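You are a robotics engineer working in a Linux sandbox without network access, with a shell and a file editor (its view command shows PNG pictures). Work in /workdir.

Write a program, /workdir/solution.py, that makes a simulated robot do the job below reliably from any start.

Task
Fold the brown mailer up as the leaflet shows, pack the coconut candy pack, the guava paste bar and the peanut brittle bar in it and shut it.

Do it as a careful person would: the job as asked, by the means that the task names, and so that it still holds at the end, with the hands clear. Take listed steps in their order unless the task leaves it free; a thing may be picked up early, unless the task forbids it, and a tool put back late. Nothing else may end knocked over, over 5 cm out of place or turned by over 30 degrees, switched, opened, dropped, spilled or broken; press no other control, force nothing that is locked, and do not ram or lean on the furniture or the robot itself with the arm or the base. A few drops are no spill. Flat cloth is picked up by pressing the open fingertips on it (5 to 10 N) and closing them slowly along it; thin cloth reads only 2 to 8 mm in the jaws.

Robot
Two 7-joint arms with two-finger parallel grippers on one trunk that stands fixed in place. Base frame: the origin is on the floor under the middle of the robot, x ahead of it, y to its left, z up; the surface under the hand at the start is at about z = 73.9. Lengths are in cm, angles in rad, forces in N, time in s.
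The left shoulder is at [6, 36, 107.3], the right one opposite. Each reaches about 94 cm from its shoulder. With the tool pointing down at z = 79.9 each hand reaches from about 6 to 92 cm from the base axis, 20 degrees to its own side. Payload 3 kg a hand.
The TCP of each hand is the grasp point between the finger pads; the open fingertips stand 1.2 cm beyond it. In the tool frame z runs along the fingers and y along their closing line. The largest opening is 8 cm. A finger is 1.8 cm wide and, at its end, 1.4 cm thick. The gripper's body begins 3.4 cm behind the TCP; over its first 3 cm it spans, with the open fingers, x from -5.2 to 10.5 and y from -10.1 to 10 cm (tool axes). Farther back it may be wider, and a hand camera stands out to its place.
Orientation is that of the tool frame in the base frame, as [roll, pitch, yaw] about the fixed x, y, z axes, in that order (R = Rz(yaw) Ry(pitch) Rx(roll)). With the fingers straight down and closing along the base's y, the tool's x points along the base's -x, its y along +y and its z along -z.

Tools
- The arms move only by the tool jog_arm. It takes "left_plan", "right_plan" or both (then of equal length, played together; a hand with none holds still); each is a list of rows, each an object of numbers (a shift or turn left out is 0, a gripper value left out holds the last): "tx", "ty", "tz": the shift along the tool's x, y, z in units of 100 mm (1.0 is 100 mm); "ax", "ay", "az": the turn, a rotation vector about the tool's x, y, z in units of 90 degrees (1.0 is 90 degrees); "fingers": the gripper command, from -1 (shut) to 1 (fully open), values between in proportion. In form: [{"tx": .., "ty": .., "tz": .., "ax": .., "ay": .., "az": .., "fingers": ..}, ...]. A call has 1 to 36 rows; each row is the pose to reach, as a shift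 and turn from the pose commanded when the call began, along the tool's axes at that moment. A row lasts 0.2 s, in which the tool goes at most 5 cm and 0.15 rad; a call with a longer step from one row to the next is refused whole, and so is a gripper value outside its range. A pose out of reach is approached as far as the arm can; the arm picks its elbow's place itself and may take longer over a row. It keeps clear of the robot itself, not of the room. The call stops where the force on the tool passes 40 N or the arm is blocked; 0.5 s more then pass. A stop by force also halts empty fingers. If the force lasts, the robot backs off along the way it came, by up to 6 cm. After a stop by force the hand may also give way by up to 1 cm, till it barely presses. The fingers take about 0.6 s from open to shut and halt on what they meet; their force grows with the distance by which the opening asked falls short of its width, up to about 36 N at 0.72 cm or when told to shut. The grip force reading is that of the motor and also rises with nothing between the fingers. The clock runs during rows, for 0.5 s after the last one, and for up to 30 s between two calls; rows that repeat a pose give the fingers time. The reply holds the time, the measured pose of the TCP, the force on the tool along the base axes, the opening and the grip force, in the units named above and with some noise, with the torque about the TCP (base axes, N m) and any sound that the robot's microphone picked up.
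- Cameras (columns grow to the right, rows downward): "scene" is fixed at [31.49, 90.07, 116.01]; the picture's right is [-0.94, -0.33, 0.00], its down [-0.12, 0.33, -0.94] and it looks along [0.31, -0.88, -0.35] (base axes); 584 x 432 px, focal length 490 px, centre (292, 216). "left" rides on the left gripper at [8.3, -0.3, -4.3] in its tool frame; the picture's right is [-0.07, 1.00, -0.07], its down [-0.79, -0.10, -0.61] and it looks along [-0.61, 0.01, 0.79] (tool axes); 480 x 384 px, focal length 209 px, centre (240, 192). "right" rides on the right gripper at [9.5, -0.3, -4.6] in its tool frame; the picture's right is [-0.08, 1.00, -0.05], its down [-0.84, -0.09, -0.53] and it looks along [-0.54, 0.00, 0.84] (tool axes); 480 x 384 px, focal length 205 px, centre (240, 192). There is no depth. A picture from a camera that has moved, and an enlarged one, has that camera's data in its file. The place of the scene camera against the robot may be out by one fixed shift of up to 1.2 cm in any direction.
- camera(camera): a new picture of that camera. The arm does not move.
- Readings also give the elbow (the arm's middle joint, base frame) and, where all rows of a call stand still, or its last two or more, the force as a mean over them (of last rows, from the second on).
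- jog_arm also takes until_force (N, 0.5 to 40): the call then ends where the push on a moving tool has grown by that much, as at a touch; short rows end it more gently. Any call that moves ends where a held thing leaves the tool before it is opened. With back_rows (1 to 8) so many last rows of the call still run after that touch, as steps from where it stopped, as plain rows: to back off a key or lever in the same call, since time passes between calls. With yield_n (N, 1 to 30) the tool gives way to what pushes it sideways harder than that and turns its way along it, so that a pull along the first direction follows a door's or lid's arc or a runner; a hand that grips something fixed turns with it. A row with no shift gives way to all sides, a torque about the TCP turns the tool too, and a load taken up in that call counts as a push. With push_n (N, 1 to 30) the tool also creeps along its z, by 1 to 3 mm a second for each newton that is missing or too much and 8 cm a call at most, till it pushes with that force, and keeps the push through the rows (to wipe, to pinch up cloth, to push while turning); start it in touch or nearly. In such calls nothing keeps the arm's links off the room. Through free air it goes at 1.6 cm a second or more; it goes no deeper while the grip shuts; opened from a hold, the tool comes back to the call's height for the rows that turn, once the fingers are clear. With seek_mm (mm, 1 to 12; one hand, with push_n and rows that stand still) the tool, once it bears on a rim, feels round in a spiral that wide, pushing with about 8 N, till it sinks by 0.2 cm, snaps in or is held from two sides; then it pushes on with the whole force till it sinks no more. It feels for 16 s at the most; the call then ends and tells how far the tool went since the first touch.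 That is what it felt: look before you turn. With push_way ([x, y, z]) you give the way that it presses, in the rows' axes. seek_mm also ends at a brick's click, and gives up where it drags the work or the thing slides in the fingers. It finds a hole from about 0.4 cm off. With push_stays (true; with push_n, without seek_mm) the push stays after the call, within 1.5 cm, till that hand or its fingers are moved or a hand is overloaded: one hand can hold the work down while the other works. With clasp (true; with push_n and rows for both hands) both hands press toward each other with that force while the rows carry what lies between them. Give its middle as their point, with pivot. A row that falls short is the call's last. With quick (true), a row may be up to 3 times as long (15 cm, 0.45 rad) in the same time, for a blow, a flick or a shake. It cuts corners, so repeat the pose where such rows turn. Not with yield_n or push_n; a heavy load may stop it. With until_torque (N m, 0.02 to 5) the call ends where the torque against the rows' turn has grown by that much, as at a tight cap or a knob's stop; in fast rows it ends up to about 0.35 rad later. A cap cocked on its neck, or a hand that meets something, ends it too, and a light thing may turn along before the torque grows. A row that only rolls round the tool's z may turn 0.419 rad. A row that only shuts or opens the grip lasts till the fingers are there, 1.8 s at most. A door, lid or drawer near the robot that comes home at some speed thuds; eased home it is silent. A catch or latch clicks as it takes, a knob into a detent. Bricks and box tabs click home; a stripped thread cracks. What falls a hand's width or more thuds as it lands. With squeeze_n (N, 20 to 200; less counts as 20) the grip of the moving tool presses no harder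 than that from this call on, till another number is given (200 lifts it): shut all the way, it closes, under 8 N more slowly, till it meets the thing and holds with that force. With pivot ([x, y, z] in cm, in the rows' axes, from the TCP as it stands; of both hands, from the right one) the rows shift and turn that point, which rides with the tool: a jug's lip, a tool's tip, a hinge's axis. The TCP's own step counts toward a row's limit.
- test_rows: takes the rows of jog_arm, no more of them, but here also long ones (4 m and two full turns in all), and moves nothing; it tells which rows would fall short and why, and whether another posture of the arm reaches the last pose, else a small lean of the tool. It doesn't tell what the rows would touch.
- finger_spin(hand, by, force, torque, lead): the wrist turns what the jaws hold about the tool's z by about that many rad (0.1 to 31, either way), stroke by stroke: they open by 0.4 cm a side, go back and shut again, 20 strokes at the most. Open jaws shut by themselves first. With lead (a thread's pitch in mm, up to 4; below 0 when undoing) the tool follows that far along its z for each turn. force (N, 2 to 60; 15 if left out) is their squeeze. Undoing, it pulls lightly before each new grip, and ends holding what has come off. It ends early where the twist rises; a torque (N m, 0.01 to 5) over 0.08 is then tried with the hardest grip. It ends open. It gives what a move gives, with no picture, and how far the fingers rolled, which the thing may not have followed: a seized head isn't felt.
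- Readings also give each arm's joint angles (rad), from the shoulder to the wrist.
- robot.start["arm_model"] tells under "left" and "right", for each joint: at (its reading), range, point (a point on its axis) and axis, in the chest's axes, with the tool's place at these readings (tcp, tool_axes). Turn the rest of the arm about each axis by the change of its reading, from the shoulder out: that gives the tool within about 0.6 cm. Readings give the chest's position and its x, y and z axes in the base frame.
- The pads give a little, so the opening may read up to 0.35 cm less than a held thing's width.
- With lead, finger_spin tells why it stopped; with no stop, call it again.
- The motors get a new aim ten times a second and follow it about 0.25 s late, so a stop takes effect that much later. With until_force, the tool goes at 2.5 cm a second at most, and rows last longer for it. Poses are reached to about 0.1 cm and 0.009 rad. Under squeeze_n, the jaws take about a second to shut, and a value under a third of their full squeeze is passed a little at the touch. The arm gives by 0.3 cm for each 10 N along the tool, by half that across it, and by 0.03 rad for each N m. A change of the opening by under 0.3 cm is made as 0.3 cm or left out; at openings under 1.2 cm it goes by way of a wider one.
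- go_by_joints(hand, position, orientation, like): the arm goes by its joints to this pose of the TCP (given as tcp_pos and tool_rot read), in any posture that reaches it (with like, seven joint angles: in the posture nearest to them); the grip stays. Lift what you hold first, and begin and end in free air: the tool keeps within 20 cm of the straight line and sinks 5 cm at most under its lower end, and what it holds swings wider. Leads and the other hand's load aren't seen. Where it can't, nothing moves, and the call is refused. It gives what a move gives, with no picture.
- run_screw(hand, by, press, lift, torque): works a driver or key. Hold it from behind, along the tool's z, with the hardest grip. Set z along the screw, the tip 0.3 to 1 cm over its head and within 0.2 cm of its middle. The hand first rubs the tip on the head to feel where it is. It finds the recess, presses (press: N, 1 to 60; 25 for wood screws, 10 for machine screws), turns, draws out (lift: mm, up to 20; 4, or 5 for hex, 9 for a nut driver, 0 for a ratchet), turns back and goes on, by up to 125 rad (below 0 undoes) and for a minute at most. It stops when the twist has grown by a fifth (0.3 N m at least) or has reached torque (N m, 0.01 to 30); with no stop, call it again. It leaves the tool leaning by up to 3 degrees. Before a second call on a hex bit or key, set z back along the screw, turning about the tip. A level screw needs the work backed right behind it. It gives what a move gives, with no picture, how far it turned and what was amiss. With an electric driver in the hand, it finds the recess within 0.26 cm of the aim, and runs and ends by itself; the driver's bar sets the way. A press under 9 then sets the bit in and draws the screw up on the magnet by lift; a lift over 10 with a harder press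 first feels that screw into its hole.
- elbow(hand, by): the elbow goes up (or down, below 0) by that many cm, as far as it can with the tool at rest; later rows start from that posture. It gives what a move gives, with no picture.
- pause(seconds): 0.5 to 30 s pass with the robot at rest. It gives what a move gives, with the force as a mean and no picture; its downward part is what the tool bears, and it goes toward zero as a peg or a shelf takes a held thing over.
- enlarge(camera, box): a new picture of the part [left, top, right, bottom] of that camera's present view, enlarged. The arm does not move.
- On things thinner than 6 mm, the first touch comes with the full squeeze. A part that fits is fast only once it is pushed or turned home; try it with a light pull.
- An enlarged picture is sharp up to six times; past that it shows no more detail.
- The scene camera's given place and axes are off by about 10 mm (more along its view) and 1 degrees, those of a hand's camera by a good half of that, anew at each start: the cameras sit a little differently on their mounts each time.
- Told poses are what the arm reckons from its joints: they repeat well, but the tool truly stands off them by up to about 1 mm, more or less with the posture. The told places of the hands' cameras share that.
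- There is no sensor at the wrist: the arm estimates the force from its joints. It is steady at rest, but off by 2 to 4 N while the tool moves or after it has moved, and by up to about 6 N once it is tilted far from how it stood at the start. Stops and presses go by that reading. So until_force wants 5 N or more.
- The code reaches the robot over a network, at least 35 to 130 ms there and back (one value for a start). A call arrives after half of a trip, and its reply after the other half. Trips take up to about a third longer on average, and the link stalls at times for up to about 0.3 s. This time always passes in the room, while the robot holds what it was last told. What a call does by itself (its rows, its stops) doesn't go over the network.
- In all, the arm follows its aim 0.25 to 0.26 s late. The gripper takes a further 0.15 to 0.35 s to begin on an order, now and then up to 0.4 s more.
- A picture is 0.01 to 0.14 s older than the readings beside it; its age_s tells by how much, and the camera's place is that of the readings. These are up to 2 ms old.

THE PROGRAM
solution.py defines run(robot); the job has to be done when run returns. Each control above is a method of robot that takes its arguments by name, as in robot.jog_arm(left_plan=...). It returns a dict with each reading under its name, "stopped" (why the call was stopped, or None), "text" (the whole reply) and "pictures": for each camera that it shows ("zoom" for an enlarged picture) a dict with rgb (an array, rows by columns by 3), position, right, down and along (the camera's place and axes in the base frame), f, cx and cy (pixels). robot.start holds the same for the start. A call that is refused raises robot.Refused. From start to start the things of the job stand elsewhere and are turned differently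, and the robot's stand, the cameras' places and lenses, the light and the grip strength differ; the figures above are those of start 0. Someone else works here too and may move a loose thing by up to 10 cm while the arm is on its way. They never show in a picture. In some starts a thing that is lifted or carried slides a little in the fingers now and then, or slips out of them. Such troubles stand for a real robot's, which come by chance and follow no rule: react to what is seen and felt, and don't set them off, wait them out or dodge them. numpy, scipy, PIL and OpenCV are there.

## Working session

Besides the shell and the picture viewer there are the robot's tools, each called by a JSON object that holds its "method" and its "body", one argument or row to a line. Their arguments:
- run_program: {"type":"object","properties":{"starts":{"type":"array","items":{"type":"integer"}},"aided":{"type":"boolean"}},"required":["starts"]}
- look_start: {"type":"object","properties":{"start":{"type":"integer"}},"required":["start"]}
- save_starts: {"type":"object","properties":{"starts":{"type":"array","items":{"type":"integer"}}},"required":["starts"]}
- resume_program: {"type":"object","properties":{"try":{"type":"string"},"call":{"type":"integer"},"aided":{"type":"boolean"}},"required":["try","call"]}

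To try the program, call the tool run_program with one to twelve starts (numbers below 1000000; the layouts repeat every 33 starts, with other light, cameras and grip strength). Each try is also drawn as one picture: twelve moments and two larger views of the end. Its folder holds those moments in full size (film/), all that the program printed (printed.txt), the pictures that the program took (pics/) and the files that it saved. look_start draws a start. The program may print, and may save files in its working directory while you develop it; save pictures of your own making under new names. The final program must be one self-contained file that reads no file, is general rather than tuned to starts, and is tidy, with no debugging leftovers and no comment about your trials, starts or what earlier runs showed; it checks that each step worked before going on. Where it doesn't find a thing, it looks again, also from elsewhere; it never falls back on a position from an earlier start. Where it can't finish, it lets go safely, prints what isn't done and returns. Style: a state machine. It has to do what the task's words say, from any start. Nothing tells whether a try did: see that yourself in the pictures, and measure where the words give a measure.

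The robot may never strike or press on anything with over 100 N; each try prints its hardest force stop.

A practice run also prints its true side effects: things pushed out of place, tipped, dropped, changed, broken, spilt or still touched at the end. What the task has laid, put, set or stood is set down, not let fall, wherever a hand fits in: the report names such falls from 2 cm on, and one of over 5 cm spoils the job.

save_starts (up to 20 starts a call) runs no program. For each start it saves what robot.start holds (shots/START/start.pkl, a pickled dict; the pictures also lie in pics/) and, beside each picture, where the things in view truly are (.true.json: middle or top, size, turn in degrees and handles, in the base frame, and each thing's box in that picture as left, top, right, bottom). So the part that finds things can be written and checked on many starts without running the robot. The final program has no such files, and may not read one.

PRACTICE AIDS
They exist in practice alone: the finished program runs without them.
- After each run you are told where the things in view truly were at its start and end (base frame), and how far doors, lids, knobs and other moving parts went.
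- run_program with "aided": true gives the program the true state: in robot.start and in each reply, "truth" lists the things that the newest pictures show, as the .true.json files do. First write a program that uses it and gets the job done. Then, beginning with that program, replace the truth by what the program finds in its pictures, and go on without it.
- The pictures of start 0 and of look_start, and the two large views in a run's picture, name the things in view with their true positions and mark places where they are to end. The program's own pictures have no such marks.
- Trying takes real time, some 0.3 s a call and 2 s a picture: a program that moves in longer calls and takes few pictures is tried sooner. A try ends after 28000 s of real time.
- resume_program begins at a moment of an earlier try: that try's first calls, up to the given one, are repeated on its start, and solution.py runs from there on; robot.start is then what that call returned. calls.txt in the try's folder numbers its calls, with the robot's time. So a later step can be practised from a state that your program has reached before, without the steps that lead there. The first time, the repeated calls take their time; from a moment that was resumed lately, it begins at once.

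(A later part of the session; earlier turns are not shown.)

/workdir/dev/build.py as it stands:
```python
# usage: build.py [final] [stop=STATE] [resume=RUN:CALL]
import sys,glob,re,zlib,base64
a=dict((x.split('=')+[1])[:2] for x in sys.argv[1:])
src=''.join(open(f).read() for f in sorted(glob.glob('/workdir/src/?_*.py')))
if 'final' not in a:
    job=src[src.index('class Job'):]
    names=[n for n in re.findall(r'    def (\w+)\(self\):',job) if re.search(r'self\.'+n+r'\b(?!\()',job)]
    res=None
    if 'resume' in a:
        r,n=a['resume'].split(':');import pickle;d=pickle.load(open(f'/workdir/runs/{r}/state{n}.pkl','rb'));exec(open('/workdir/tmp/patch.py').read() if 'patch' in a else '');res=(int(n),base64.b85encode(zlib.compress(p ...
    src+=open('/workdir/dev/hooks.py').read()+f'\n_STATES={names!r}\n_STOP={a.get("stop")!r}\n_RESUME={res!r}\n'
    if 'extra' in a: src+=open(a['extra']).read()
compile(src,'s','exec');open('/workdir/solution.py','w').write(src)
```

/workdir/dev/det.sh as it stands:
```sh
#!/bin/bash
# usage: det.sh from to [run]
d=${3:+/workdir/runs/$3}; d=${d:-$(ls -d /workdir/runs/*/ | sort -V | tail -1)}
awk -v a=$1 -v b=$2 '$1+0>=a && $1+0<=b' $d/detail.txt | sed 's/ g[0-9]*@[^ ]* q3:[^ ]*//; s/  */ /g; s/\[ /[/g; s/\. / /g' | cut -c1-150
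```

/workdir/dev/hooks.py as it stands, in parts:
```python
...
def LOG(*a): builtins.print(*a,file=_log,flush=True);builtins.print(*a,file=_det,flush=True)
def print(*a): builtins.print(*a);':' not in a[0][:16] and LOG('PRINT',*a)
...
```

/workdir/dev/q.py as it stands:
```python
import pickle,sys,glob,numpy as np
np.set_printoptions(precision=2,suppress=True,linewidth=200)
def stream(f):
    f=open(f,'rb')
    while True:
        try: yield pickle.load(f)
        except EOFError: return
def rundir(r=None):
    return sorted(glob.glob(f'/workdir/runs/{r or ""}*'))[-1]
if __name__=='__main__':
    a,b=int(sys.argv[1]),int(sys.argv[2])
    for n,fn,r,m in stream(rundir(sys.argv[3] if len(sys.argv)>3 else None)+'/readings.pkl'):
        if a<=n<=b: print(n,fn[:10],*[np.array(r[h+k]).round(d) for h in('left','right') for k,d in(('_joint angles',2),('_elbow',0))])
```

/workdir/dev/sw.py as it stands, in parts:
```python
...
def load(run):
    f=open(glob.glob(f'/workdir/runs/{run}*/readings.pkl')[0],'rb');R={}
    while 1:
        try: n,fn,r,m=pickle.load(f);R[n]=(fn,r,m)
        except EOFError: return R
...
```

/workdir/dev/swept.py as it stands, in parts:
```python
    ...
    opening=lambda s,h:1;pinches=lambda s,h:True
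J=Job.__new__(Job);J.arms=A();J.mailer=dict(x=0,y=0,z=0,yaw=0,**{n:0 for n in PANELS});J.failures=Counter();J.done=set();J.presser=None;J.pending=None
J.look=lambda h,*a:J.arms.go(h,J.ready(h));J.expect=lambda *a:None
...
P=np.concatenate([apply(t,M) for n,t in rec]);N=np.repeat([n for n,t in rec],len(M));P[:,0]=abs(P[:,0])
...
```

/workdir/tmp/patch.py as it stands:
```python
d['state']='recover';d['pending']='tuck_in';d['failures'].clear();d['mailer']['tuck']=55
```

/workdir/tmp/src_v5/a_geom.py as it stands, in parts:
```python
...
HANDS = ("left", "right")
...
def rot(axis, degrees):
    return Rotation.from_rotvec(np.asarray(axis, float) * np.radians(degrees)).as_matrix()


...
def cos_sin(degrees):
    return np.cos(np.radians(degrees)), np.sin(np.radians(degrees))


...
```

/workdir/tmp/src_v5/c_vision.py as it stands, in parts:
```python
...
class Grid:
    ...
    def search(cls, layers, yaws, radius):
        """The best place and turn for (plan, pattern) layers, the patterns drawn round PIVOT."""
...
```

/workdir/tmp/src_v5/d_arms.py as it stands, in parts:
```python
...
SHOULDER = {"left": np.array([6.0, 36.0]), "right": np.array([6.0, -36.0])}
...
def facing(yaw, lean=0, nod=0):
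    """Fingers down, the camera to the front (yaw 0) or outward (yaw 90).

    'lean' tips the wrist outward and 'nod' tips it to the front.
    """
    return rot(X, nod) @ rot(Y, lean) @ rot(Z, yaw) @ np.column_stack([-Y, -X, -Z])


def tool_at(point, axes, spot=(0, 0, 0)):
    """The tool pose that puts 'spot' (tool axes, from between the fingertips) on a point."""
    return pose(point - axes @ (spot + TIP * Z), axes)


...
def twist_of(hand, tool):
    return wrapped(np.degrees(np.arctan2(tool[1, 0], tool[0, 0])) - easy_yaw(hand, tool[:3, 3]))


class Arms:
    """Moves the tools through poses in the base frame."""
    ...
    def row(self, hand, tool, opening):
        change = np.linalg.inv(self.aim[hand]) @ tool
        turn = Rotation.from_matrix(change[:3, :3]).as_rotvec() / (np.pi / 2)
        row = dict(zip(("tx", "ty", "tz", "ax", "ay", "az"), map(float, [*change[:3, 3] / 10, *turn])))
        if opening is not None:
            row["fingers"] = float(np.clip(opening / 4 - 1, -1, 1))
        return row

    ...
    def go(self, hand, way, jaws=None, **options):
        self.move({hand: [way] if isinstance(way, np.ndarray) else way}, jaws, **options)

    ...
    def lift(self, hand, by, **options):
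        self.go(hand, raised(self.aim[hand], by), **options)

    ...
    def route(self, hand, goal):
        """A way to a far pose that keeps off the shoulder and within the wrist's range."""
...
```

```bash
cd /workdir && grep -E "fit#(10|3[0-9])" runs/115_start72/log.txt; bash dev/det.sh 11 16 115_start72; bash dev/det.sh 35 48 115_start72;  bash dev/det.sh 81 94 115_start72; python3 dev/q.py 81 94 115_start72; bash dev/det.sh 109 133 115_start72; python3 dev/q.py 109 133 115_start72
```

```text
   fit#10l 1275 0.99 [0.32 0.01 0.1 1.0] -> [-0.04 -0.07 -0.1 0.3] |  
   fit#34l 1825 0.99 [0.14 0.48 0.1 1.0] -> [-0.04 -0.07 -0.1 0.3] |  off0.18,0.003
   fit#101r 197 0.91 [-0.48 0.04 -0.1 0.2] -> [0.05 -0.02 -0.1 0.1] | BW=-0 FW=89 
   fit#109r 141 0.87 [0.05 0.01 -0.1 0.1] -> [0.03 -0.01 -0.1 -0.2] back=60 | BW=61 
   fit#300r 119 0.96 [-0.04 -0.05 -0.1 0.1] -> [-0.11 -0.01 -0.1 0.2] lid=-52 |  
   fit#303r 116 0.97 [-0.11 -0.01 -0.1 0.2] -> [-0.11 -0.06 -0.1 0.2] lid=-52 |  
   fit#313l 149 0.91 [-0.10 -0.03 -0.1 0.0] -> [-0.03 -0.07 -0.1 0.1] |  
   fit#320r 126 0.96 [-0.04 -0.10 -0.1 0.2] -> [-0.13 -0.06 -0.1 0.2] lid=-52 |  
   fit#325l 137 0.97 [-0.02 0.09 -0.1 -0.0] -> [-0.02 0.00 -0.1 -0.3] lid=-52 l wing=3 |  
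   fit#343l 161 0.98 [-0.02 -0.10 -0.1 -0.3] -> [-0.00 -0.01 -0.1 -0.2] lid=-51 l wing=97 | LLW=97 
   fit#350r 92 0.81 [-0.07 0.08 -0.1 0.3] -> [-0.07 -0.01 -0.1 0.1] lid=-53 r wing=4 |  
   fit#368r 96 0.78 [-0.10 -0.02 -0.1 -0.2] -> [-0.08 -0.03 -0.1 -0.6] lid=-52 r wing=97 |  
   fit#372r 126 0.94 [-0.11 -0.03 -0.1 -0.3] -> [-0.11 -0.05 -0.1 -0.1] lid=-51 | RLW=97 
   fit#380l 153 0.93 [-0.09 -0.04 -0.1 -0.2] -> [-0.04 0.04 -0.1 -0.2] lid=-51 |  
   fit#386l 121 0.80 [-0.04 0.04 -0.1 -0.2] -> [-0.02 0.04 -0.1 -0.3] lid=24 | lid=22 
11 feel_table L[-21.8 -9.6 0.9]F[-1 1 0]w0.0 rF[-1 1 1] [-0.01 -0.07 -0.1 0.0]
12 feel_table L[-21.8 -9.6 0.6]F[-1 1 -1]w0.0 rF[-1 1 1] [-0.01 -0.07 -0.1 0.0]
13 feel_table L[-21.8 -9.6 0.3]F[0 2 -1]w0.0 rF[-1 2 0] [-0.01 -0.07 -0.1 0.0]
14 feel_table L[-21.8 -9.6 -0 ]F[0 1 -1]w0.0 rF[-1 2 0] [-0.01 -0.07 -0.1 0.0]
15 feel_table L[-21.8 -9.6 0 ]F[-1 2 -1]w1.01 rF[-1 -1 0] [-0.01 -0.07 -0.1 0.0]
16 let_go L[-21.9 -9.6 -0.1]F[-1 1 0]w3.01 rF[-1 0 2] [-0.01 -0.07 -0.1 0.0]
35 feel_table L[-21.9 -9.6 0.8]F[-2 2 0]w0.0 rF[0 0 0] [-0.01 -0.07 -0.1 -0.0]
36 feel_table L[-21.9 -9.6 0.5]F[-1 1 0]w0.0 rF[0 1 -1] [-0.01 -0.07 -0.1 -0.0]
37 feel_table L[-21.9 -9.6 0.2]F[-1 0 -1]w0.0 rF[0 2 1] [-0.01 -0.07 -0.1 -0.0]
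38 feel_table L[-21.9 -9.6 -0 ]F[-1 0 2]w0.0 rF[0 2 0] [-0.01 -0.07 -0.1 -0.0]
39 feel_table L[-21.9 -9.6 -0 ]F[-1 -2 11]w0.0 rF[0 2 0] [-0.01 -0.07 -0.1 -0.0]
40 feel_table L[-21.9 -9.6 0 ]F[-1 1 0]w0.0 rF[0 1 0] [-0.01 -0.07 -0.1 -0.0]
41 feel_table L[-21.9 -9.7 30 ]F[0 1 -2]w0.0 rF[-1 1 1] [-0.01 -0.06 -0.1 0.1]
42 feel_table lF[-1 0 0] R[19.7 19.1 0.9]F[0 1 -1]w0.0 [-0.02 -0.08 -0.1 0.0]
43 feel_table lF[-1 0 0] R[19.7 19.1 0.5]F[0 -1 2]w0.0 [-0.02 -0.08 -0.1 0.0]
44 feel_table lF[-1 0 0] R[19.7 19.1 0.3]F[1 1 2]w0.0 [-0.02 -0.08 -0.1 0.0]
45 feel_table lF[-1 0 0] R[19.8 19.1 0 ]F[2 1 2]w0.0 [-0.02 -0.08 -0.1 0.0]
46 feel_table lF[-1 0 0] R[19.8 19.1 -0 ]F[4 0 9]w0.0 [-0.02 -0.08 -0.1 0.0]
47 feel_table lF[-1 0 0] R[19.8 19.1 -0 ]F[3 1 5]w0.0 [-0.02 -0.08 -0.1 0.0]
48 feel_table lF[-1 1 0] R[19.8 19.2 29.9]F[0 -1 0]w0.0 [-0.02 -0.07 -0.1 0.0]
82 lift_front L[-7.5 -10 5.5]F[0 0 -1]w7.99 R[6 4.1 8 ]F[1 1 2]w7.99 [-0.07 -0.07 -0.1 0.0]
83 press_flat lF[0 1 -1] R[2.2 4.1 0.6]F[0 -2 20]w7.99 [-0.05 -0.06 -0.1 -0.0]
84 lift_front L[-7.5 -8.2 2.5]F[-1 0 -2]w7.99 rF[0 2 4] BW=1 FW=10 [0.11 0.41 0.1 -2.0 t1]
85 lift_front lF[-2 -1 -3] R[2.4 4.2 0.6]F[5 7 24]w7.9 BW=-0 FW=12 [0.10 0.44 -0.1 -2.1]
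86 lift_front L[-7.5 -8 3.1]F[-3 -6 -3]w7.99 rF[5 7 24] FW=16 [0.10 0.46 -0.1 -2.1]
87 lift_front L[-7.5 -7.8 3.4]F[-2 -2 -4]w6.07 rF[5 8 24] FW=26 [0.04 0.48 -0.1 -2.5]
88 lift_front L[-7.5 -7.8 3.5]F[-1 -3 -4]w4.27 rF[5 9 23] FW=34 [0.03 0.48 -0.1 -2.5]
89 lift_front L[-7.5 -7.7 3.5]F[-2 -3 -3]w2.65 rF[5 9 23] FW=41 [0.03 0.48 -0.1 -2.5]
90 lift_front L[-7.5 -8 3.5]F[-1 -1 -4]w2.63 rF[4 9 22] FW=39 [0.03 0.48 -0.1 -2.5]
91 pinch L[-7.5 -8.1 3.5]F[-2 -3 -2]w1.37 rF[4 8 23] FW=44 [0.03 0.48 -0.1 -2.5]
92 pinch L[-7.5 -7.9 3.6]F[-1 2 1]w0.4 rF[4 8 23] FW=50 [0.01 0.48 -0.1 -2.5]
93 lift_front lF[-1 0 4] R[9.9 4 9.9]F[-1 0 1]w7.99 [-0.07 0.53 0.1 -1.5 t1]
94 stand_front_up L[-7.5 -5.6 5.2]F[0 2 0]w0.27 rF[0 1 2] BW=2 FW=87 [-0.41 0.08 0.1 0.0 t2]
82 lift_front [ 1.42  0.17 -0.48  2.77 -1.04  0.14  0.39] [ 12.  24. 137.] [-0.09  0.21  0.79  2.65  1.19  0.19 -2.05] [ 19. -31. 137.]
83 press_flat [ 1.41  0.16 -0.48  2.77 -1.04  0.14  0.39] [ 12.  24. 137.] [-0.14  0.69  0.9   2.48  1.24 -0.18 -2.25] [ 31. -33. 128.]
84 lift_front [ 2.34  0.87 -1.22  2.7  -1.16 -0.29  0.92] [ -7.  12. 126.] [-0.14  0.67  0.89  2.48  1.25 -0.17 -2.24] [ 30. -33. 129.]
85 lift_front [ 2.34  0.87 -1.22  2.7  -1.16 -0.29  0.92] [ -7.  12. 126.] [-0.15  0.69  0.9   2.48  1.24 -0.19 -2.25] [ 31. -33. 128.]
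86 lift_front [ 2.35  0.81 -1.22  2.71 -1.18 -0.22  0.93] [ -6.  13. 127.] [-0.15  0.69  0.9   2.48  1.24 -0.19 -2.25] [ 31. -33. 128.]
87 lift_front [ 2.4   0.86 -1.24  2.72 -1.16 -0.23  0.95] [ -7.  13. 126.] [-0.15  0.69  0.9   2.48  1.24 -0.19 -2.25] [ 31. -33. 128.]
88 lift_front [ 2.4   0.84 -1.24  2.72 -1.16 -0.21  0.95] [ -7.  13. 126.] [-0.15  0.69  0.9   2.48  1.24 -0.19 -2.25] [ 31. -33. 128.]
89 lift_front [ 2.4   0.84 -1.25  2.72 -1.16 -0.22  0.94] [ -7.  13. 126.] [-0.15  0.69  0.9   2.48  1.24 -0.19 -2.25] [ 31. -33. 128.]
90 lift_front [ 2.4   0.83 -1.24  2.72 -1.16 -0.2   0.95] [ -7.  13. 126.] [-0.15  0.7   0.9   2.48  1.24 -0.19 -2.25] [ 31. -33. 128.]
91 pinch [ 2.41  0.84 -1.24  2.72 -1.16 -0.2   0.95] [ -7.  13. 127.] [-0.15  0.7   0.9   2.48  1.24 -0.19 -2.25] [ 31. -33. 128.]
92 pinch [ 2.41  0.83 -1.24  2.72 -1.16 -0.18  0.95] [ -8.  13. 127.] [-0.15  0.69  0.9   2.48  1.24 -0.19 -2.25] [ 31. -33. 128.]
93 lift_front [ 2.42  0.84 -1.25  2.72 -1.16 -0.2   0.95] [ -8.  13. 127.] [-0.25  0.05  0.86  2.73  1.2   0.31 -2.09] [ 14. -32. 139.]
94 stand_fron [ 0.86  0.19  0.06  2.71 -0.05  0.24 -0.62] [ 15.  25. 137.] [-0.25  0.06  0.86  2.73  1.2   0.31 -2.09] [ 14. -32. 139.]
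110 crease_back lF[1 1 2] R[22 0.1 14 ]F[0 0 1]w5.98 [0.03 0.00 -0.1 -0.1]
111 press_flat lF[1 1 1] R[21.1 0.1 0.5]F[0 -3 19]w5.98 [0.02 0.01 -0.1 -0.0]
112 crease_back L[-7.1 -7.1 4.6]F[-1 2 -1]w0.29 rF[0 3 5] FW=72 [0.02 0.03 0.0 -0.1]
113 let_go lF[-1 1 1] R[21.1 0.1 0.5]F[0 1 2]w7.49 [0.07 0.05 -0.1 -0.1]
114 withdraw lF[-1 1 1] R[22.7 0.1 20.9]F[-1 1 2]w7.49 [0.06 0.06 -0.1 0.0]
115 recover lF[0 2 0] R[22.8 0.1 38.7]F[1 1 2]w7.49 [0.08 0.06 -0.1 -0.0]
116 recover lF[-1 1 -1] rF[1 1 1] BW=62 [0.08 0.06 -0.1 -0.0]
117 recover lF[0 2 -1] R[28.1 -2.9 24 ]F[0 0 2]w7.49 [0.08 0.06 -0.1 -0.1]
118 lower_base L[-7 -5.7 4.8]F[0 0 0]w0.27 rF[-1 0 1] FW=89 [0.12 0.00 -0.1 -0.5]
119 look lF[0 0 0] R[18.1 -3 20.9]F[1 1 0]w7.97 [0.12 0.05 -0.1 -0.3]
121 crease_back lF[0 0 -1] R[22 0.1 14 ]F[0 0 1]w5.98 [-0.01 -0.03 -0.1 0.0]
122 press_flat lF[0 1 1] R[21 0.1 0.5]F[0 -3 22]w5.98 [-0.01 -0.06 -0.1 -0.2]
123 crease_back L[-7.1 -7.2 4.5]F[-2 2 -2]w0.27 rF[1 -1 2] FW=70 [0.02 0.07 0.0 0.1]
124 let_go lF[-1 2 -2] R[21 0.1 0.5]F[-1 0 4]w7.47 [0.03 0.02 -0.1 0.1]
125 withdraw lF[-1 2 -1] R[22.6 0.1 20.7]F[1 2 1]w7.49 [-0.00 0.07 0.0 0.3]
126 recover lF[-1 1 0] R[28 -2.9 23.9]F[0 1 0]w7.49 [0.01 0.00 0.0 0.1]
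127 lower_base L[-7.2 -5.8 4.8]F[0 1 1]w0.27 rF[0 -1 0] FW=89 [-0.11 -0.09 -0.1 -0.2]
128 look lF[1 0 3] R[18 -3 20.9]F[0 2 1]w7.97 [-0.07 -0.13 -0.1 0.0]
130 crease_back lF[-1 0 4] R[22 0.1 14 ]F[1 2 1]w5.98 [-0.11 -0.04 -0.1 -0.1]
131 press_flat lF[0 0 2] R[21.2 0 0.5]F[0 0 20]w5.96 [-0.12 -0.02 -0.1 0.1]
132 crease_back L[-7.2 -8.4 3.9]F[-1 0 0]w0.25 rF[0 2 19] FW=55 [-0.09 -0.01 -0.1 0.1]
133 let_go L[-7.2 -8.4 3.8]F[-1 1 -1]w3.96 rF[0 1 20] FW=46 [-0.09 -0.01 -0.1 0.1]
110 crease_bac [ 0.81  0.21  0.04  2.7  -0.05  0.23 -0.67] [ 16.  25. 136.] [-1.84  0.56  1.87  2.91 -0.61  0.47 -0.96] [ 10. -52. 135.]
111 press_flat [ 0.81  0.21  0.04  2.7  -0.05  0.23 -0.67] [ 16.  25. 136.] [-0.46  0.45  0.52  2.82 -0.56 -0.09 -1.02] [ 26. -41. 133.]
112 crease_bac [ 1.75  0.34 -0.88  2.75 -0.85 -0.02  0.2 ] [  9.  20. 135.] [-0.47  0.45  0.52  2.82 -0.56 -0.09 -1.02] [ 26. -42. 133.]
113 let_go [ 1.75  0.34 -0.88  2.75 -0.85 -0.02  0.2 ] [  9.  20. 135.] [-0.48  0.45  0.53  2.82 -0.56 -0.09 -1.02] [ 26. -42. 133.]
114 withdraw [ 1.75  0.34 -0.88  2.75 -0.85 -0.02  0.2 ] [  9.  20. 135.] [-2.03  0.79  2.12  2.87 -0.57  0.77 -0.93] [  4. -56. 133.]
115 recover [ 1.75  0.34 -0.88  2.75 -0.85 -0.02  0.2 ] [  9.  20. 135.] [-2.04  1.    2.45  2.57 -0.36  1.28 -0.87] [  0. -59. 130.]
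116 recover [ 1.75  0.34 -0.88  2.75 -0.85 -0.02  0.2 ] [  9.  20. 135.] [ 0.21 -0.61 -0.04  2.48 -0.02  1.28  0.19] [ -5. -39. 138.]
117 recover [ 1.75  0.34 -0.88  2.75 -0.85 -0.02  0.2 ] [  9.  20. 135.] [ 0.42 -0.72 -0.22  2.92 -0.2   0.94 -0.69] [ -7. -44. 136.]
118 lower_base [ 0.76  0.22  0.08  2.7  -0.1   0.23 -0.64] [ 16.  25. 136.] [ 0.42 -0.72 -0.22  2.92 -0.19  0.94 -0.69] [ -7. -44. 136.]
119 look [ 0.76  0.22  0.08  2.7  -0.1   0.22 -0.64] [ 16.  25. 136.] [ 0.58 -0.49 -0.08  2.87 -0.07  0.77 -0.49] [ -0. -41. 139.]
121 crease_bac [ 0.76  0.22  0.08  2.7  -0.1   0.22 -0.64] [ 16.  25. 136.] [ 0.87 -0.32 -0.64  2.94  0.19  0.39 -1.49] [  7. -42. 139.]
122 press_flat [ 0.76  0.22  0.08  2.7  -0.1   0.22 -0.64] [ 16.  25. 136.] [ 1.33  0.46 -0.79  2.68  1.66  0.55 -2.58] [ 16. -19. 133.]
123 crease_bac [ 1.79  0.37 -0.94  2.71 -1.1  -0.03  0.45] [  9.  19. 135.] [ 1.33  0.46 -0.79  2.68  1.65  0.55 -2.58] [ 16. -19. 133.]
124 let_go [ 1.77  0.36 -0.92  2.72 -1.09 -0.02  0.44] [  9.  19. 135.] [ 1.32  0.46 -0.79  2.68  1.66  0.55 -2.58] [ 16. -19. 133.]
125 withdraw [ 1.77  0.36 -0.92  2.72 -1.09 -0.02  0.44] [  9.  19. 135.] [ 0.71 -0.55 -0.53  2.91 -0.01  0.66 -1.32] [  1. -46. 138.]
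126 recover [ 1.77  0.36 -0.92  2.72 -1.09 -0.02  0.44] [  9.  19. 135.] [ 0.43 -0.73 -0.24  2.93 -0.2   0.93 -0.68] [ -7. -44. 136.]
127 lower_base [ 0.75  0.22  0.09  2.7  -0.09  0.23 -0.65] [ 16.  25. 136.] [ 0.43 -0.73 -0.24  2.93 -0.2   0.93 -0.69] [ -7. -44. 136.]
128 look [ 0.75  0.22  0.09  2.7  -0.09  0.23 -0.64] [ 16.  25. 136.] [ 0.6  -0.5  -0.1   2.88 -0.07  0.77 -0.49] [ -0. -41. 139.]
130 crease_bac [ 0.75  0.22  0.09  2.7  -0.09  0.23 -0.64] [ 16.  25. 136.] [ 0.88 -0.32 -0.65  2.94  0.17  0.4  -1.47] [  7. -42. 139.]
131 press_flat [ 0.75  0.22  0.09  2.7  -0.09  0.23 -0.64] [ 16.  25. 136.] [ 1.34  0.47 -0.8   2.69  1.66  0.55 -2.58] [ 16. -18. 133.]
132 crease_bac [ 1.93  0.4  -0.91  2.64 -1.76  0.23  1.27] [  6.  18. 135.] [ 1.34  0.47 -0.8   2.69  1.66  0.55 -2.58] [ 16. -18. 133.]
133 let_go [ 1.92  0.4  -0.91  2.64 -1.76  0.22  1.27] [  6.  18. 134.] [ 1.34  0.47 -0.8   2.69  1.66  0.55 -2.58] [ 16. -18. 133.]
```

```bash
cd /workdir && cat > dev/fs.py <<'E'
import glob,re,sys
sys.path.insert(0,'/workdir/dev')
from q import *
for d in sorted(glob.glob('/workdir/runs/*')):
    if int(d.split('/')[-1][:3])<int(sys.argv[1]): continue
    try: L=open(d+'/log.txt').read()
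    except: continue
    R=None
    for m in re.finditer(r"! (\d+) (\w+) \{'stopped': 'stopped in row (\d+) \((\w+) hand\): the force on the tool passed its limit at (\d+) N(.*)",L):
        try: R=R or {n:r for n,fn,r,_ in stream(d+'/readings.pkl')}
        except: continue
        n=int(m[1]);p=max([k for k in R if k<n] or [n]);h=m[4]
        q=np.array(R[n][h+'_joint angles']);q0=np.array(R[p][h+'_joint angles'])
        print(d.split('/')[-1],n,m[2],'row',m[3],h,m[5],'N q2,5,6',q[[1,4,5]],'dq',abs(q-q0).max().round(2),'back' if 'back' in m[6] else '')
E
python3 dev/fs.py 85
```

```text
085_start6 219 tip_lid_back row 4 left 40 N q2,5,6 [ 0.29  0.67 -0.01] dq 0.0 
087_start6 351 lower_lid row 30 right 40 N q2,5,6 [0.17 1.66 0.55] dq 0.0 
087_start6 353 lower_lid row 4 right 40 N q2,5,6 [0.17 1.65 0.55] dq 0.0 
087_start6 355 lower_lid row 1 right 40 N q2,5,6 [0.17 1.66 0.55] dq 0.01 
087_start6 385 pinch_rim row 13 left 54 N q2,5,6 [0.18 0.75 0.08] dq 0.76 
087_start6 393 pinch_rim row 12 left 40 N q2,5,6 [0.24 0.35 0.06] dq 0.74 
087_start6 401 pinch_rim row 12 left 41 N q2,5,6 [ 0.33 -0.28  0.08] dq 0.86 
087_start6 409 pinch_rim row 13 left 52 N q2,5,6 [-0.35  1.23  0.38] dq 1.63 
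100_start62 113 recover row 15 left 46 N q2,5,6 [-0.34  0.35  0.6 ] dq 0.32 
100_start62 116 recover row 7 left 44 N q2,5,6 [-0.29  0.31  0.53] dq 0.09 
100_start62 119 recover row 7 left 47 N q2,5,6 [-0.27  0.27  0.47] dq 0.07 
100_start62 122 recover row 6 left 44 N q2,5,6 [-0.25  0.24  0.41] dq 0.07 
100_start62 124 give_up row 14 left 41 N q2,5,6 [-0.24  0.23  0.36] dq 0.08 
101_start62 219 roll_wall row 7 right 49 N q2,5,6 [ 0.27 -0.42  0.46] dq 0.1 
101_start62 231 roll_wall row 7 right 53 N q2,5,6 [ 0.27 -0.44  0.46] dq 0.11 
101_start62 243 roll_wall row 7 right 50 N q2,5,6 [ 0.27 -0.44  0.46] dq 0.1 
107_start52 84 slide_blank row 2 right 40 N q2,5,6 [ 1.49 -0.58  1.23] dq 0.04 
107_start59 66 slide_blank row 31 left 52 N q2,5,6 [ 0.68 -0.37  0.48] dq 1.4 
107_start59 104 pinch row 1 right 40 N q2,5,6 [0.5  1.01 0.14] dq 0.01 
108_start95 92 lift_front row 11 left 41 N q2,5,6 [ 0.37 -1.63  0.29] dq 0.37 
108_start95 115 lift_front row 17 right 45 N q2,5,6 [0.42 1.3  0.06] dq 0.02 
112_start79 65 pinch row 1 right 40 N q2,5,6 [0.43 1.4  0.38] dq 0.01 
115_start72 15 feel_table row 2 left 42 N q2,5,6 [ 0.35 -0.06  0.04] dq 0.01 
115_start72 84 lift_front row 17 right 40 N q2,5,6 [ 0.67  1.25 -0.17] dq 0.02 
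115_start72 112 crease_back row 5 left 52 N q2,5,6 [ 0.34 -0.85 -0.02] dq 0.94 
115_start72 123 crease_back row 5 left 58 N q2,5,6 [ 0.37 -1.1  -0.03] dq 1.09 
115_start74 101 pinch row 1 right 40 N q2,5,6 [0.51 1.31 0.12] dq 0.0 
115_start74 381 tuck_in row 12 right 40 N q2,5,6 [0.3  1.67 1.17] dq 0.0 
115_start80 163 raise_wall row 27 left 40 N q2,5,6 [-0.48  1.98  1.12] dq 2.76 
115_start96 218 roll_wall row 1 left 51 N q2,5,6 [0.25 0.16 0.29] dq 0.02 
115_start96 227 roll_wall row 8 left 50 N q2,5,6 [0.21 0.22 0.32] dq 0.87 
```

```bash
cd /workdir && cat dev/wp.py; python3 dev/wp.py 115_start72 115_start74 115_start80 115_start96
```

```text
import sys,glob,pickle
exec(''.join(open(f).read() for f in sorted(glob.glob('/workdir/src/?_*.py'))))
P3=lambda p:[round(float(p[k])) for k in('x','y','yaw')];ims=[]
for run in sys.argv[1:]:
    d=[d for d in (pickle.load(open(f,'rb')) for f in sorted(glob.glob(f'/workdir/runs/{run}/state*.pkl'),key=lambda f:int(f.split('state')[-1][:-4]))) if d['work']][0]
    T=Table.__new__(Table);T.__dict__.update({k:v.astype('f') if isinstance(v,np.ndarray) else v for k,v in d['table'].items()})
    w=T.work_place();h,e=T.edge_place(w)
    print(run,P3(d['work']),'->',P3(w),h,P3(e),'room %.1f'%Grid.least(T.room,apply(frame_of(w),at_height(HIGH_ZONE.rim,0))),[round(float(reach_of(h,apply(frame_of(w),[15*s,-8,0])))) for h,s in SIDE.items()])
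    im=np.zeros(T.room.shape+(3,),np.uint8);im[T.inside>0]=(40,120,40);im[T.room<0]=(90,90,90)
    dr=lambda ps,c:cv2.polylines(im,[np.round(Grid.cells(p[:,:2])).astype(np.int32) for p in ps],True,c)
    dr(footprint(mailer_shape(w)),(255,255,255));dr([apply(frame_of(w),at_height(HIGH_ZONE.corners,0))],(255,0,0))
    for s in SHOULDER.values(): cv2.circle(im,tuple(Grid.cells(s).astype(int)),60,(0,0,255))
    ims.append(im[:170][::-1,::-1])
ims+=[ims[0]*0]*(-len(ims)%3);cv2.imwrite('tmp/a.png',np.vstack([np.hstack(ims[i:i+3]) for i in range(0,len(ims),3)]))
115_start72 [38, -2, -90] -> [38, -2, -90] left [35, -3, -90] room 2.0 [33, 31]
115_start74 [42, -8, -90] -> [42, -8, -90] left [40, -7, -90] room 2.2 [40, 31]
115_start80 [41, -2, -78] -> [41, -2, -78] left [38, -3, -78] room 2.2 [35, 35]
115_start96 [40, -2, -90] -> [40, -2, -90] left [39, -2, -82] room 2.2 [35, 32]
```

View /workdir/tmp/a.png

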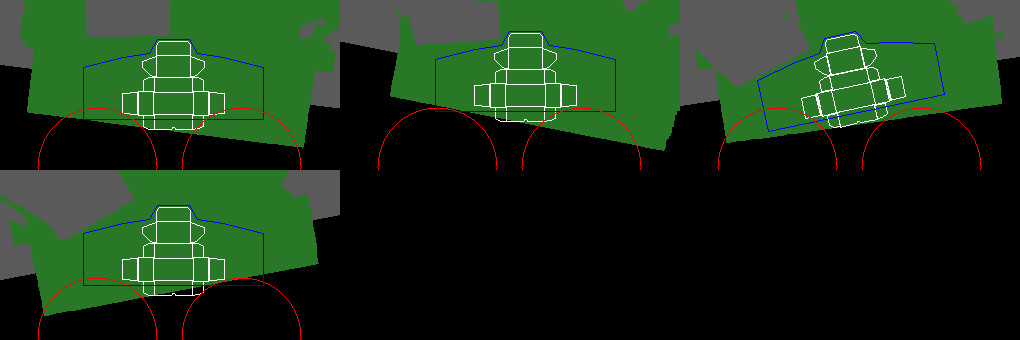

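View /workdir/runs/115_start72/film.png

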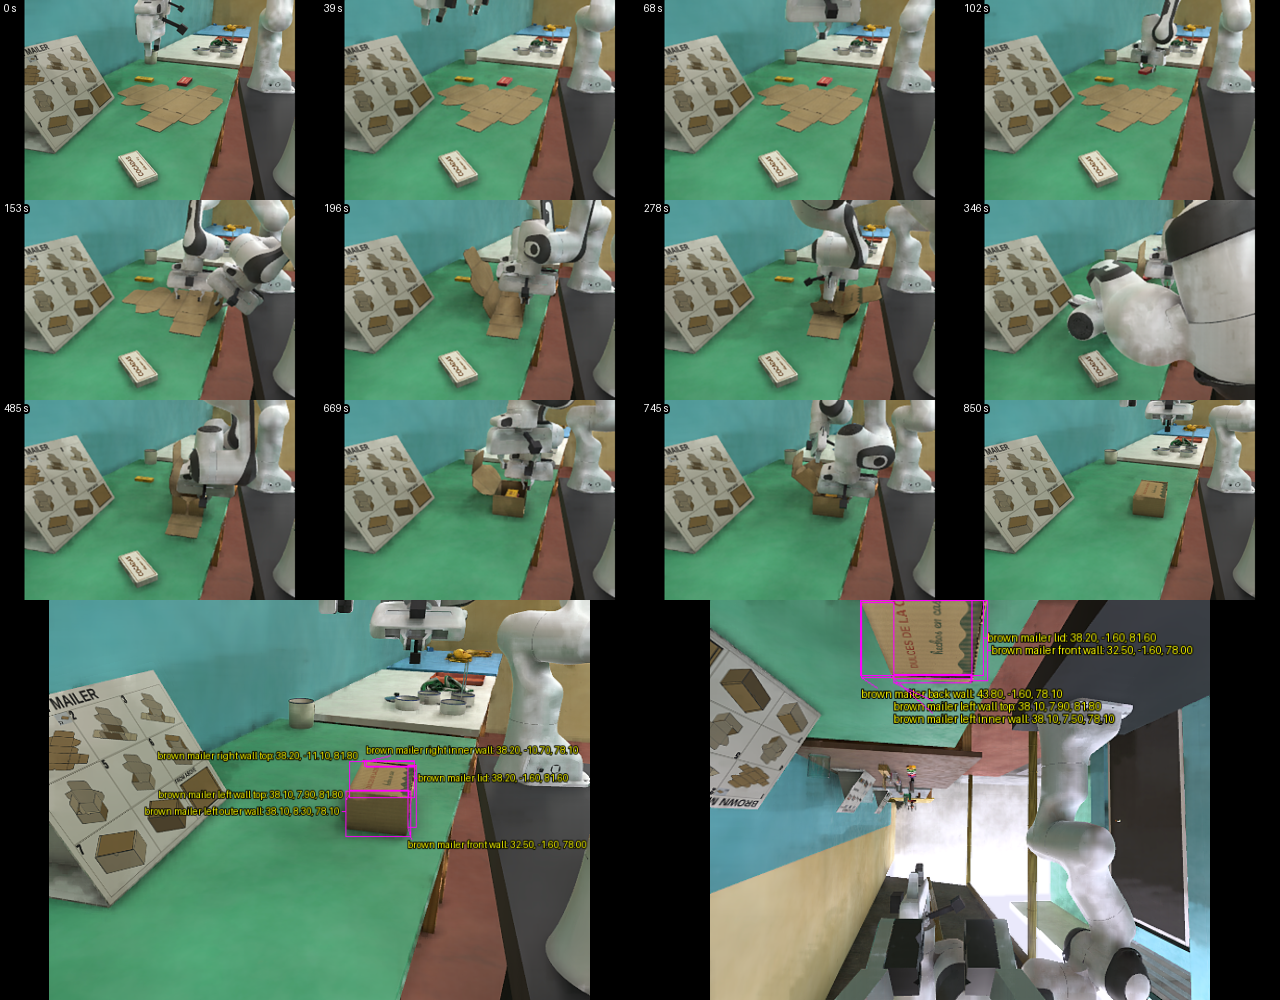

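```bash
cd /workdir && sed -i "s/J.done=set();/J.done=set();J.work=dict(x=0,y=0,z=0,yaw=0);/" dev/swept.py && cat >> dev/swept.py <<'E'
print('low')
k=P[:,2]<2.6
for n in set(N[k]):
    Q=P[k&(N==n)];print(n,Q.min(0).round(),Q.max(0).round())
print('by state, y max per x band (z<28)')
for n in dict.fromkeys(N):
    o=[]
    for lo in range(0,54,9):
        k=np.flatnonzero((N==n)&(P[:,0]>=lo)&(P[:,0]<lo+9)&(P[:,2]<30))
        if len(k): i=k[(P[k,1]-.5*P[k,2]).argmax()];o.append(f'{P[i,1]:.0f}@{P[i,2]:.0f}')
        else:o.append('-')
    print(n,*o,'| any z',P[N==n][:,1].max().round())
E
python3 dev/swept.py; python3 - <<'E'
import pickle,numpy as np
L=pickle.load(open('/workdir/dev/layouts.pkl','rb'))
for k,v in L.items():
    r=sorted(round(min(np.hypot(s['x']-6,abs(s['y'])-36),99),1) for s in v['S'].values())
    print(k,[round(float(v['m'][a])) for a in('x','y','yaw')],v['e'].round(2),v['leaf'] and {a:(np.round(b) if not isinstance(b,str) else b) for a,b in v['leaf'].items()} if isinstance(v['leaf'],dict) else v['leaf'],r[:2])
E
```

```text
0 crease_back [ 2. 35. 31.] | lean: crease_back [ 2. 34. 24.] 22
6 lower_lid [ 6. 33. 48.] | lean: fold_back [ 8. 31.  2.] 30
12 fold_back [13. 33. 31.] | lean: fold_back [12. 30.  8.] 26
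18 fold_back [18. 29. 34.] | lean: fold_back_ear [21. 24.  6.] 21
24 fold_back [24. 26. 17.] | lean: fold_back_ear [24. 24.  8.] 20
30 fold_wing [35. 29. 23.] | lean: fold_back_ear [30. 24. 10.] 19
36 fold_wing [40. 29. 23.] | lean: fold_wing [41. 29. 20.] 19
42 fold_wing [43. 27. 18.] | lean: fold_wing [43. 27. 18.] 18
48 fold_back_ear [49. 18. 15.] | lean: fold_back_ear [48. 17. 11.] 12
low
press_flat [21. -0. -0.] [33.  0.  2.]
let_go [ 11. -19.   1.] [ 11. -19.   1.]
steady [19. -3.  2.] [19. -3.  3.]
fold_back [ 7. 19.  0.] [18. 31.  3.]
fold_back_ear [12. -6.  1.] [24. 15.  3.]
pinch [  5. -19.   2.] [ 10. -19.   2.]
raise_wall [24. -4.  1.] [35. -4.  3.]
take_front [  5. -21.   1.] [33.  0.  2.]
crease_back [  2. -19.   1.] [11.  0.  3.]
seat_wall [10. -1.  2.] [10. -1.  2.]
by state, y max per x band (z<28)
pinch_rim 5@10 5@8 6@24 -9@23 - - | any z 6.0
pinch 16@28 21@7 24@9 29@23 29@20 - | any z 29.0
<lambda> 8@24 17@26 14@26 12@28 0@28 - | any z 18.0
fold_back 31@2 33@8 27@14 24@19 17@25 - | any z 33.0
lower_base 24@18 24@17 14@14 - - - | any z 24.0
crease_back 34@24 26@26 10@18 10@24 - - | any z 35.0
press_flat - 0@6 10@4 10@22 - - | any z 10.0
let_go 22@26 13@20 14@15 - - - | any z 22.0
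take_front 3@20 0@6 10@4 7@12 - - | any z 10.0
stand_front_up 5@10 5@10 -6@10 - - - | any z 5.0
free 5@11 5@11 3@18 -10@20 - - | any z 5.0
fold_front_ear 5@10 3@10 4@23 - - - | any z 5.0
fold_back_ear 6@6 24@6 24@6 24@8 18@8 17@10 | any z 24.0
raise_wall 9@10 8@8 7@6 7@3 7@7 1@13 | any z 16.0
roll_wall 4@8 4@7 2@5 - - - | any z 5.0
seat_wall 2@7 4@7 2@7 - - - | any z 5.0
tip_lid_back 23@21 13@17 7@28 - - - | any z 23.0
fold_wing 20@7 22@8 23@8 29@23 29@20 22@18 | any z 29.0
stand_back 5@11 5@10 5@17 7@29 -9@29 - | any z 7.0
steady - 7@9 7@13 -3@8 1@23 - | any z 7.0
lower_lid 29@14 28@24 25@26 17@27 - - | any z 33.0
tuck_in 18@22 7@10 7@13 3@20 1@23 - | any z 26.0
0 [55, -9, -126] [ 0.12 32.13] None [np.float64(30.4), np.float64(42.6)]
1 [60, -8, 5] [-0.   34.11] None [np.float64(34.9), np.float64(40.4)]
2 [54, 6, -59] [-0.21 30.97] None [np.float64(36.1), np.float64(56.9)]
3 [47, -10, -113] [ 0.19 37.49] None [np.float64(32.6), np.float64(44.3)]
4 [61, -1, -52] [ 0.19 26.49] None [np.float64(47.7), np.float64(48.0)]
5 [41, -11, -113] [ 0.22 29.95] {'name': 'leaflet', 'centre': array([80., 20., 88.]), 'size': array([42., 19., 26.]), 'yaw': np.float64(-118.0), 'tilt': np.int64(0), 'foot_top_z': array([ 75., 101.]), 'box': array([225,  90, 480, 378])} [np.float64(43.2), np.float64(47.6)]
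6 [41, -3, -110] [ 0.12 23.11] None [np.float64(39.3), np.float64(41.0)]
7 [47, 8, -120] [-0.23 35.  ] None [np.float64(35.3), np.float64(46.7)]
8 [48, -11, -99] [ 0.2  28.51] None [np.float64(33.5), np.float64(37.7)]
9 [47, 15, -77] [-0.19 39.59] None [np.float64(47.9), np.float64(53.1)]
10 [54, 16, -104] [-0.04 27.96] None [np.float64(31.0), np.float64(44.1)]
11 [43, 3, -116] [-0.12 26.86] {'name': 'leaflet', 'centre': array([74., 40., 87.]), 'size': array([42., 19., 26.]), 'yaw': np.float64(-95.0), 'tilt': np.int64(0), 'foot_top_z': array([ 74., 101.]), 'box': array([237, 188, 480, 384])} [np.float64(36.2), np.float64(53.4)]
12 [54, -11, -11] [-0.   34.45] None [np.float64(46.7), np.float64(49.1)]
13 [44, -32, -80] [ 0.22 33.59] None [np.float64(28.9), np.float64(47.7)]
14 [57, -21, -26] [-0.12 30.89] None [np.float64(24.6), np.float64(44.6)]
15 [56, -8, -47] [-0.13 31.65] None [np.float64(32.8), np.float64(41.5)]
16 [40, -1, -60] [-0.12 23.75] None [np.float64(29.0), np.float64(50.9)]
17 [49, 5, -120] [ 0.19 37.67] None [np.float64(38.1), np.float64(46.7)]
18 [52, -16, 5] [-0.03 21.13] None [np.float64(31.5), np.float64(41.2)]
19 [67, 7, 120] [ 0.19 41.37] None [np.float64(49.6), np.float64(49.6)]
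20 [35, -21, -123] [ 0.2  27.97] None [np.float64(32.9), np.float64(45.5)]
21 [57, 12, -74] [-0.27 36.2 ] {'name': 'leaflet', 'centre': array([66., 54., 88.]), 'size': array([42., 19., 26.]), 'yaw': np.float64(-68.0), 'tilt': np.int64(0), 'foot_top_z': array([ 74., 101.]), 'box': array([185,  54, 480, 342])} [np.float64(40.3), np.float64(60.9)]
22 [57, -8, -126] [ 0.26 30.67] None [np.float64(36.4), np.float64(53.1)]
23 [36, -13, -91] [ 0.04 27.1 ] None [np.float64(39.0), np.float64(47.4)]
24 [41, -7, -121] [ 0.17 29.1 ] {'name': 'leaflet', 'centre': array([86., 22., 88.]), 'size': array([42., 19., 26.]), 'yaw': np.float64(-86.0), 'tilt': np.int64(0), 'foot_top_z': array([ 74., 101.]), 'box': array([211, 166, 480, 384])} [np.float64(35.8), np.float64(41.5)]
25 [56, 1, -118] [-0.06 29.41] None [np.float64(35.0), np.float64(46.1)]
26 [54, -11, 126] [ 0.23 28.66] None [np.float64(29.4), np.float64(43.8)]
27 [54, 8, -94] [-0.15 39.68] None [np.float64(36.6), np.float64(44.1)]
28 [53, 5, -100] [-0.11 30.74] None [np.float64(29.7), np.float64(56.8)]
29 [54, -4, 22] [ 0.11 23.77] {'name': 'leaflet', 'centre': array([84., 33., 88.]), 'size': array([42., 19., 26.]), 'yaw': np.float64(-96.0), 'tilt': np.int64(0), 'foot_top_z': array([ 75., 101.]), 'box': array([196, 144, 480, 384])} [np.float64(33.9), np.float64(45.3)]
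30 [44, 3, -113] [-0.17 29.15] {'name': 'leaflet', 'centre': array([73., 40., 88.]), 'size': array([42., 19., 26.]), 'yaw': np.float64(-60.0), 'tilt': np.int64(0), 'foot_top_z': array([ 75., 101.]), 'box': array([194, 132, 480, 384])} [np.float64(34.5), np.float64(48.7)]
31 [57, -10, -53] [-0.1 36.4] {'name': 'leaflet', 'centre': array([90., 43., 88.]), 'size': array([42., 19., 26.]), 'yaw': np.float64(-88.0), 'tilt': np.int64(0), 'foot_top_z': array([ 75., 101.]), 'box': array([232, 242, 480, 384])} [np.float64(42.8), np.float64(49.0)]
32 [46, 12, -113] [ 0.16 27.67] None [np.float64(42.5), np.float64(54.6)]
```

```bash
cd /workdir && cat > tmp/x3.py <<'E'

def run(robot):
    A=Arms(robot)
    for hand in HANDS:
      for az in (0,):
        d=np.array(cos_sin(az));P=lambda r,z:np.array([*(SHOULDER[hand]+r*d),73.3+z])
        for cam in (0,90,-90):
            if abs(twist_of(hand,tool_at(P(30,0),facing(90+az+cam))))>160: continue
            A.go(hand,A.route(hand,tool_at(P(33,28),facing(90+az+cam))),7,step=4.5)
            for z in (24,11,3):
                A.go(hand,tool_at(P(31,z),facing(90+az+cam)))
                o=[]
                for zz,tilt in [(z,t) for t in (0,6,12,20)]+[(0.5,t) for t in (0,6,12) if z==3]:
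                    T=lambda r:tool_at(P(r,zz),rot([-d[1],d[0],0],tilt)@facing(90+az+cam))
                    rs=np.arange(30,17,-.5);t=robot.test_rows(**{hand+'_plan':[A.row(hand,T(r),None) for r in rs]})['text']
                    m=re.search(r'row (\d+): ([^;]*)',t);m1=re.search(r'rows? (\d+)',t)
                    o.append(f"z{zz} t{tilt}:"+(f"{rs[int(m1[1])-1]} {m[2][-12:] if m else t[:80]}" if m1 else 'ok'))
                LOG(hand,az,cam,round(twist_of(hand,A.aim[hand])),*o)
            A.lift(hand,25)
E
python3 dev/build.py extra=tmp/x3.py
```

```text
(no output)
```

{"method": "run_program", "body": {
  "starts": [80],
  "aided": true
}}

```text
start 80: the program ran to its end; ended at 78 s after 120 calls; force stops 0; side effects: none; picture: runs/117_start80/film.png
truly, at the start (base frame, cm): brown mailer middle [57.0, -20.9, 73.4], turned -26.0 degrees; coconut candy pack middle [46.6, -54.4, 74.1]; brown mailer inside top [57.2, -20.5, 73.5], turned -26.0 degrees; guava paste bar middle [30.6, 34.8, 74.1], turned -108.0 degrees; peanut brittle bar middle [58.1, -44.5, 74.1], turned -99.0 degrees; brown mailer left front ear middle [42.2, -24.1, 73.4], turned to -0.0 degrees (shut 90.0, open 0.0); brown mailer left lid wing middle [54.7, 0.8, 73.4], turned to 0.0 degrees (shut 90.0, open 0.0); brown mailer front wall middle [53.0, -29.4, 73.4], turned to 0.0 degrees (shut 90.0, open 0.0); brown mailer left back ear middle [50.2, -7.4, 73.4], turned to 0.0 degrees (shut 90.0, open 0.0); brown mailer left inner wall middle [37.5, -11.5, 73.4], turned to 0.0 degrees (shut 90.0, open 0.0); brown mailer left wall top middle [41.1, -13.3, 73.4], turned to 0.0 degrees (shut 90.0, open 0.0); brown mailer left outer wall middle [44.8, -15.0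, 73.4], turned to -0.0 degrees (shut 90.0, open 0.0); brown mailer right front ear middle [63.9, -34.5, 73.4], turned to -0.0 degrees (shut 90.0, open 0.0); brown mailer lid middle [65.1, -4.1, 73.4], turned to -0.0 degrees (shut 90.0, open 0.0); brown mailer back wall middle [61.1, -12.4, 73.4], turned to -0.0 degrees (shut 90.0, open 0.0); brown mailer tuck flap middle [68.9, 3.9, 73.4], turned to -0.0 degrees (shut 90.0, open 0.0)
truly, at the end (base frame, cm): brown mailer middle [57.0, -20.9, 73.4], turned -26.0 degrees; coconut candy pack middle [46.6, -54.4, 74.1]; brown mailer inside top [57.2, -20.5, 73.5], turned -26.0 degrees; guava paste bar middle [26.4, 39.6, 74.1], turned -108.0 degrees; peanut brittle bar middle [58.1, -44.5, 74.1], turned -99.0 degrees; brown mailer left front ear middle [42.2, -24.1, 73.4], turned to -0.0 degrees (shut 90.0, open 0.0); brown mailer front wall middle [53.0, -29.4, 73.4], turned to 0.0 degrees (shut 90.0, open 0.0); leaflet middle [64.1, 42.0, 86.5], turned -62.0 degrees; brown mailer left outer wall middle [44.8, -15.0, 73.4], turned to -0.0 degrees (shut 90.0, open 0.0); brown mailer left wall top middle [41.1, -13.3, 73.4], turned to 0.0 degrees (shut 90.0, open 0.0); brown mailer left inner wall middle [37.5, -11.5, 73.4], turned to 0.0 degrees (shut 90.0, open 0.0); brown mailer right front ear middle [63.9, -34.5, 73.4], turned to -0.0 degrees (shut 90.0, open 0.0); brown mailer left back ear middle [50.2, -7.4, 73.4], turned to 0.0 degrees (shut 90.0, open 0.0); brown mailer right outer wall middle [69.3, -26.8, 73.4], turned to -0.0 degrees (shut 90.0, open 0.0); brown mailer back wall middle [61.1, -12.4, 73.4], turned to -0.0 degrees (shut 90.0, open 0.0)
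truly, parts that move: brown mailer left front ear turns from 90 (shut) to 0 (open) degrees: -0 at the start, -0 to -0 on the way, -0 at the end; brown mailer left lid wing turns from 90 (shut) to 0 (open) degrees: 0 at the start, 0 to 0 on the way, 0 at the end; brown mailer front wall turns from 90 (shut) to 0 (open) degrees: 0 at the start, 0 to 0 on the way, 0 at the end; brown mailer left back ear turns from 90 (shut) to 0 (open) degrees: 0 at the start, 0 to 0 on the way, 0 at the end; brown mailer left inner wall turns from 90 (shut) to 0 (open) degrees: 0 at the start, 0 to 0 on the way, 0 at the end; brown mailer left wall top turns from 90 (shut) to 0 (open) degrees: 0 at the start, 0 to 0 on the way, 0 at the end; brown mailer left outer wall turns from 90 (shut) to 0 (open) degrees: -0 at the start, -0 to -0 on the way, -0 at the end; brown mailer right front ear turns from 90 (shut) to 0 (open) degrees: -0 at the start, -0 to -0 on the way, -0 at the end
```

```bash
cd /workdir && cat $(ls -d runs/*/ | sort -V | tail -1)log.txt | cut -c1-330
```

```text
left 0 0 -135 z24 t0:21.5 he shoulder) z24 t6:18.5 he shoulder) z24 t12:ok z24 t20:ok
left 0 0 -135 z11 t0:27.5 robot's body z11 t6:25.0 robot's body z11 t12:23.0 robot's body z11 t20:19.5 robot's body
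left 0 0 -135 z3 t0:ok z3 t6:26.5 robot's body z3 t12:24.5 robot's body z3 t20:20.0 robot's body z0.5 t0:ok z0.5 t6:18.5 robot's body z0.5 t12:21.0 robot's body
left 0 90 -45 z24 t0:22.0 robot's body z24 t6:20.5 robot's body z24 t12:19.5 robot's body z24 t20:17.5 robot's body
left 0 90 -45 z11 t0:25.5 he shoulder) z11 t6:23.0 he shoulder) z11 t12:20.5 he shoulder) z11 t20:ok
left 0 90 -45 z3 t0:19.5 robot's body z3 t6:20.0 he shoulder) z3 t12:18.5 he shoulder) z3 t20:ok z0.5 t0:20.0 robot's body z0.5 t6:19.0 robot's body z0.5 t12:18.5 robot's body
left 0 -90 135 z24 t0:22.5 robot's body z24 t6:21.0 robot's body z24 t12:19.0 robot's body z24 t20:17.5 robot's body
left 0 -90 135 z11 t0:25.5 he shoulder) z11 t6:23.0 he shoulder) z11 t12:20.5 he shoulder) z11 t20:ok
left 0 -90 135 z3 t0:19.5 robot's body z3 t6:20.0 he shoulder) z3 t12:18.5 he shoulder) z3 t20:ok z0.5 t0:19.5 robot's body z0.5 t6:19.0 robot's body z0.5 t12:18.5 robot's body
right 0 0 135 z24 t0:21.5 he shoulder) z24 t6:18.5 he shoulder) z24 t12:ok z24 t20:ok
right 0 0 135 z11 t0:27.5 robot's body z11 t6:25.0 robot's body z11 t12:23.0 robot's body z11 t20:19.5 robot's body
right 0 0 135 z3 t0:ok z3 t6:24.0 he shoulder) z3 t12:22.0 he shoulder) z3 t20:18.5 he shoulder) z0.5 t0:ok z0.5 t6:ok z0.5 t12:ok
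right 0 90 -135 z24 t0:22.5 he other arm z24 t6:19.5 robot's body z24 t12:17.5 robot's body z24 t20:ok
right 0 90 -135 z11 t0:25.5 he shoulder) z11 t6:23.5 he shoulder) z11 t12:21.5 he other arm z11 t20:18.5 he other arm
right 0 90 -135 z3 t0:19.5 robot's body z3 t6:20.0 he shoulder) z3 t12:18.5 he shoulder) z3 t20:ok z0.5 t0:19.5 robot's body z0.5 t6:19.0 robot's body z0.5 t12:18.5 robot's body
right 0 -90 45 z24 t0:22.0 robot's body z24 t6:20.5 robot's body z24 t12:17.5 robot's body z24 t20:ok
right 0 -90 45 z11 t0:25.5 he shoulder) z11 t6:23.5 he shoulder) z11 t12:21.5 he other arm z11 t20:18.5 he other arm
right 0 -90 45 z3 t0:20.5 he shoulder) z3 t6:20.0 he shoulder) z3 t12:18.5 he shoulder) z3 t20:ok z0.5 t0:20.5 he shoulder) z0.5 t6:19.0 robot's body z0.5 t12:18.5 robot's body
```

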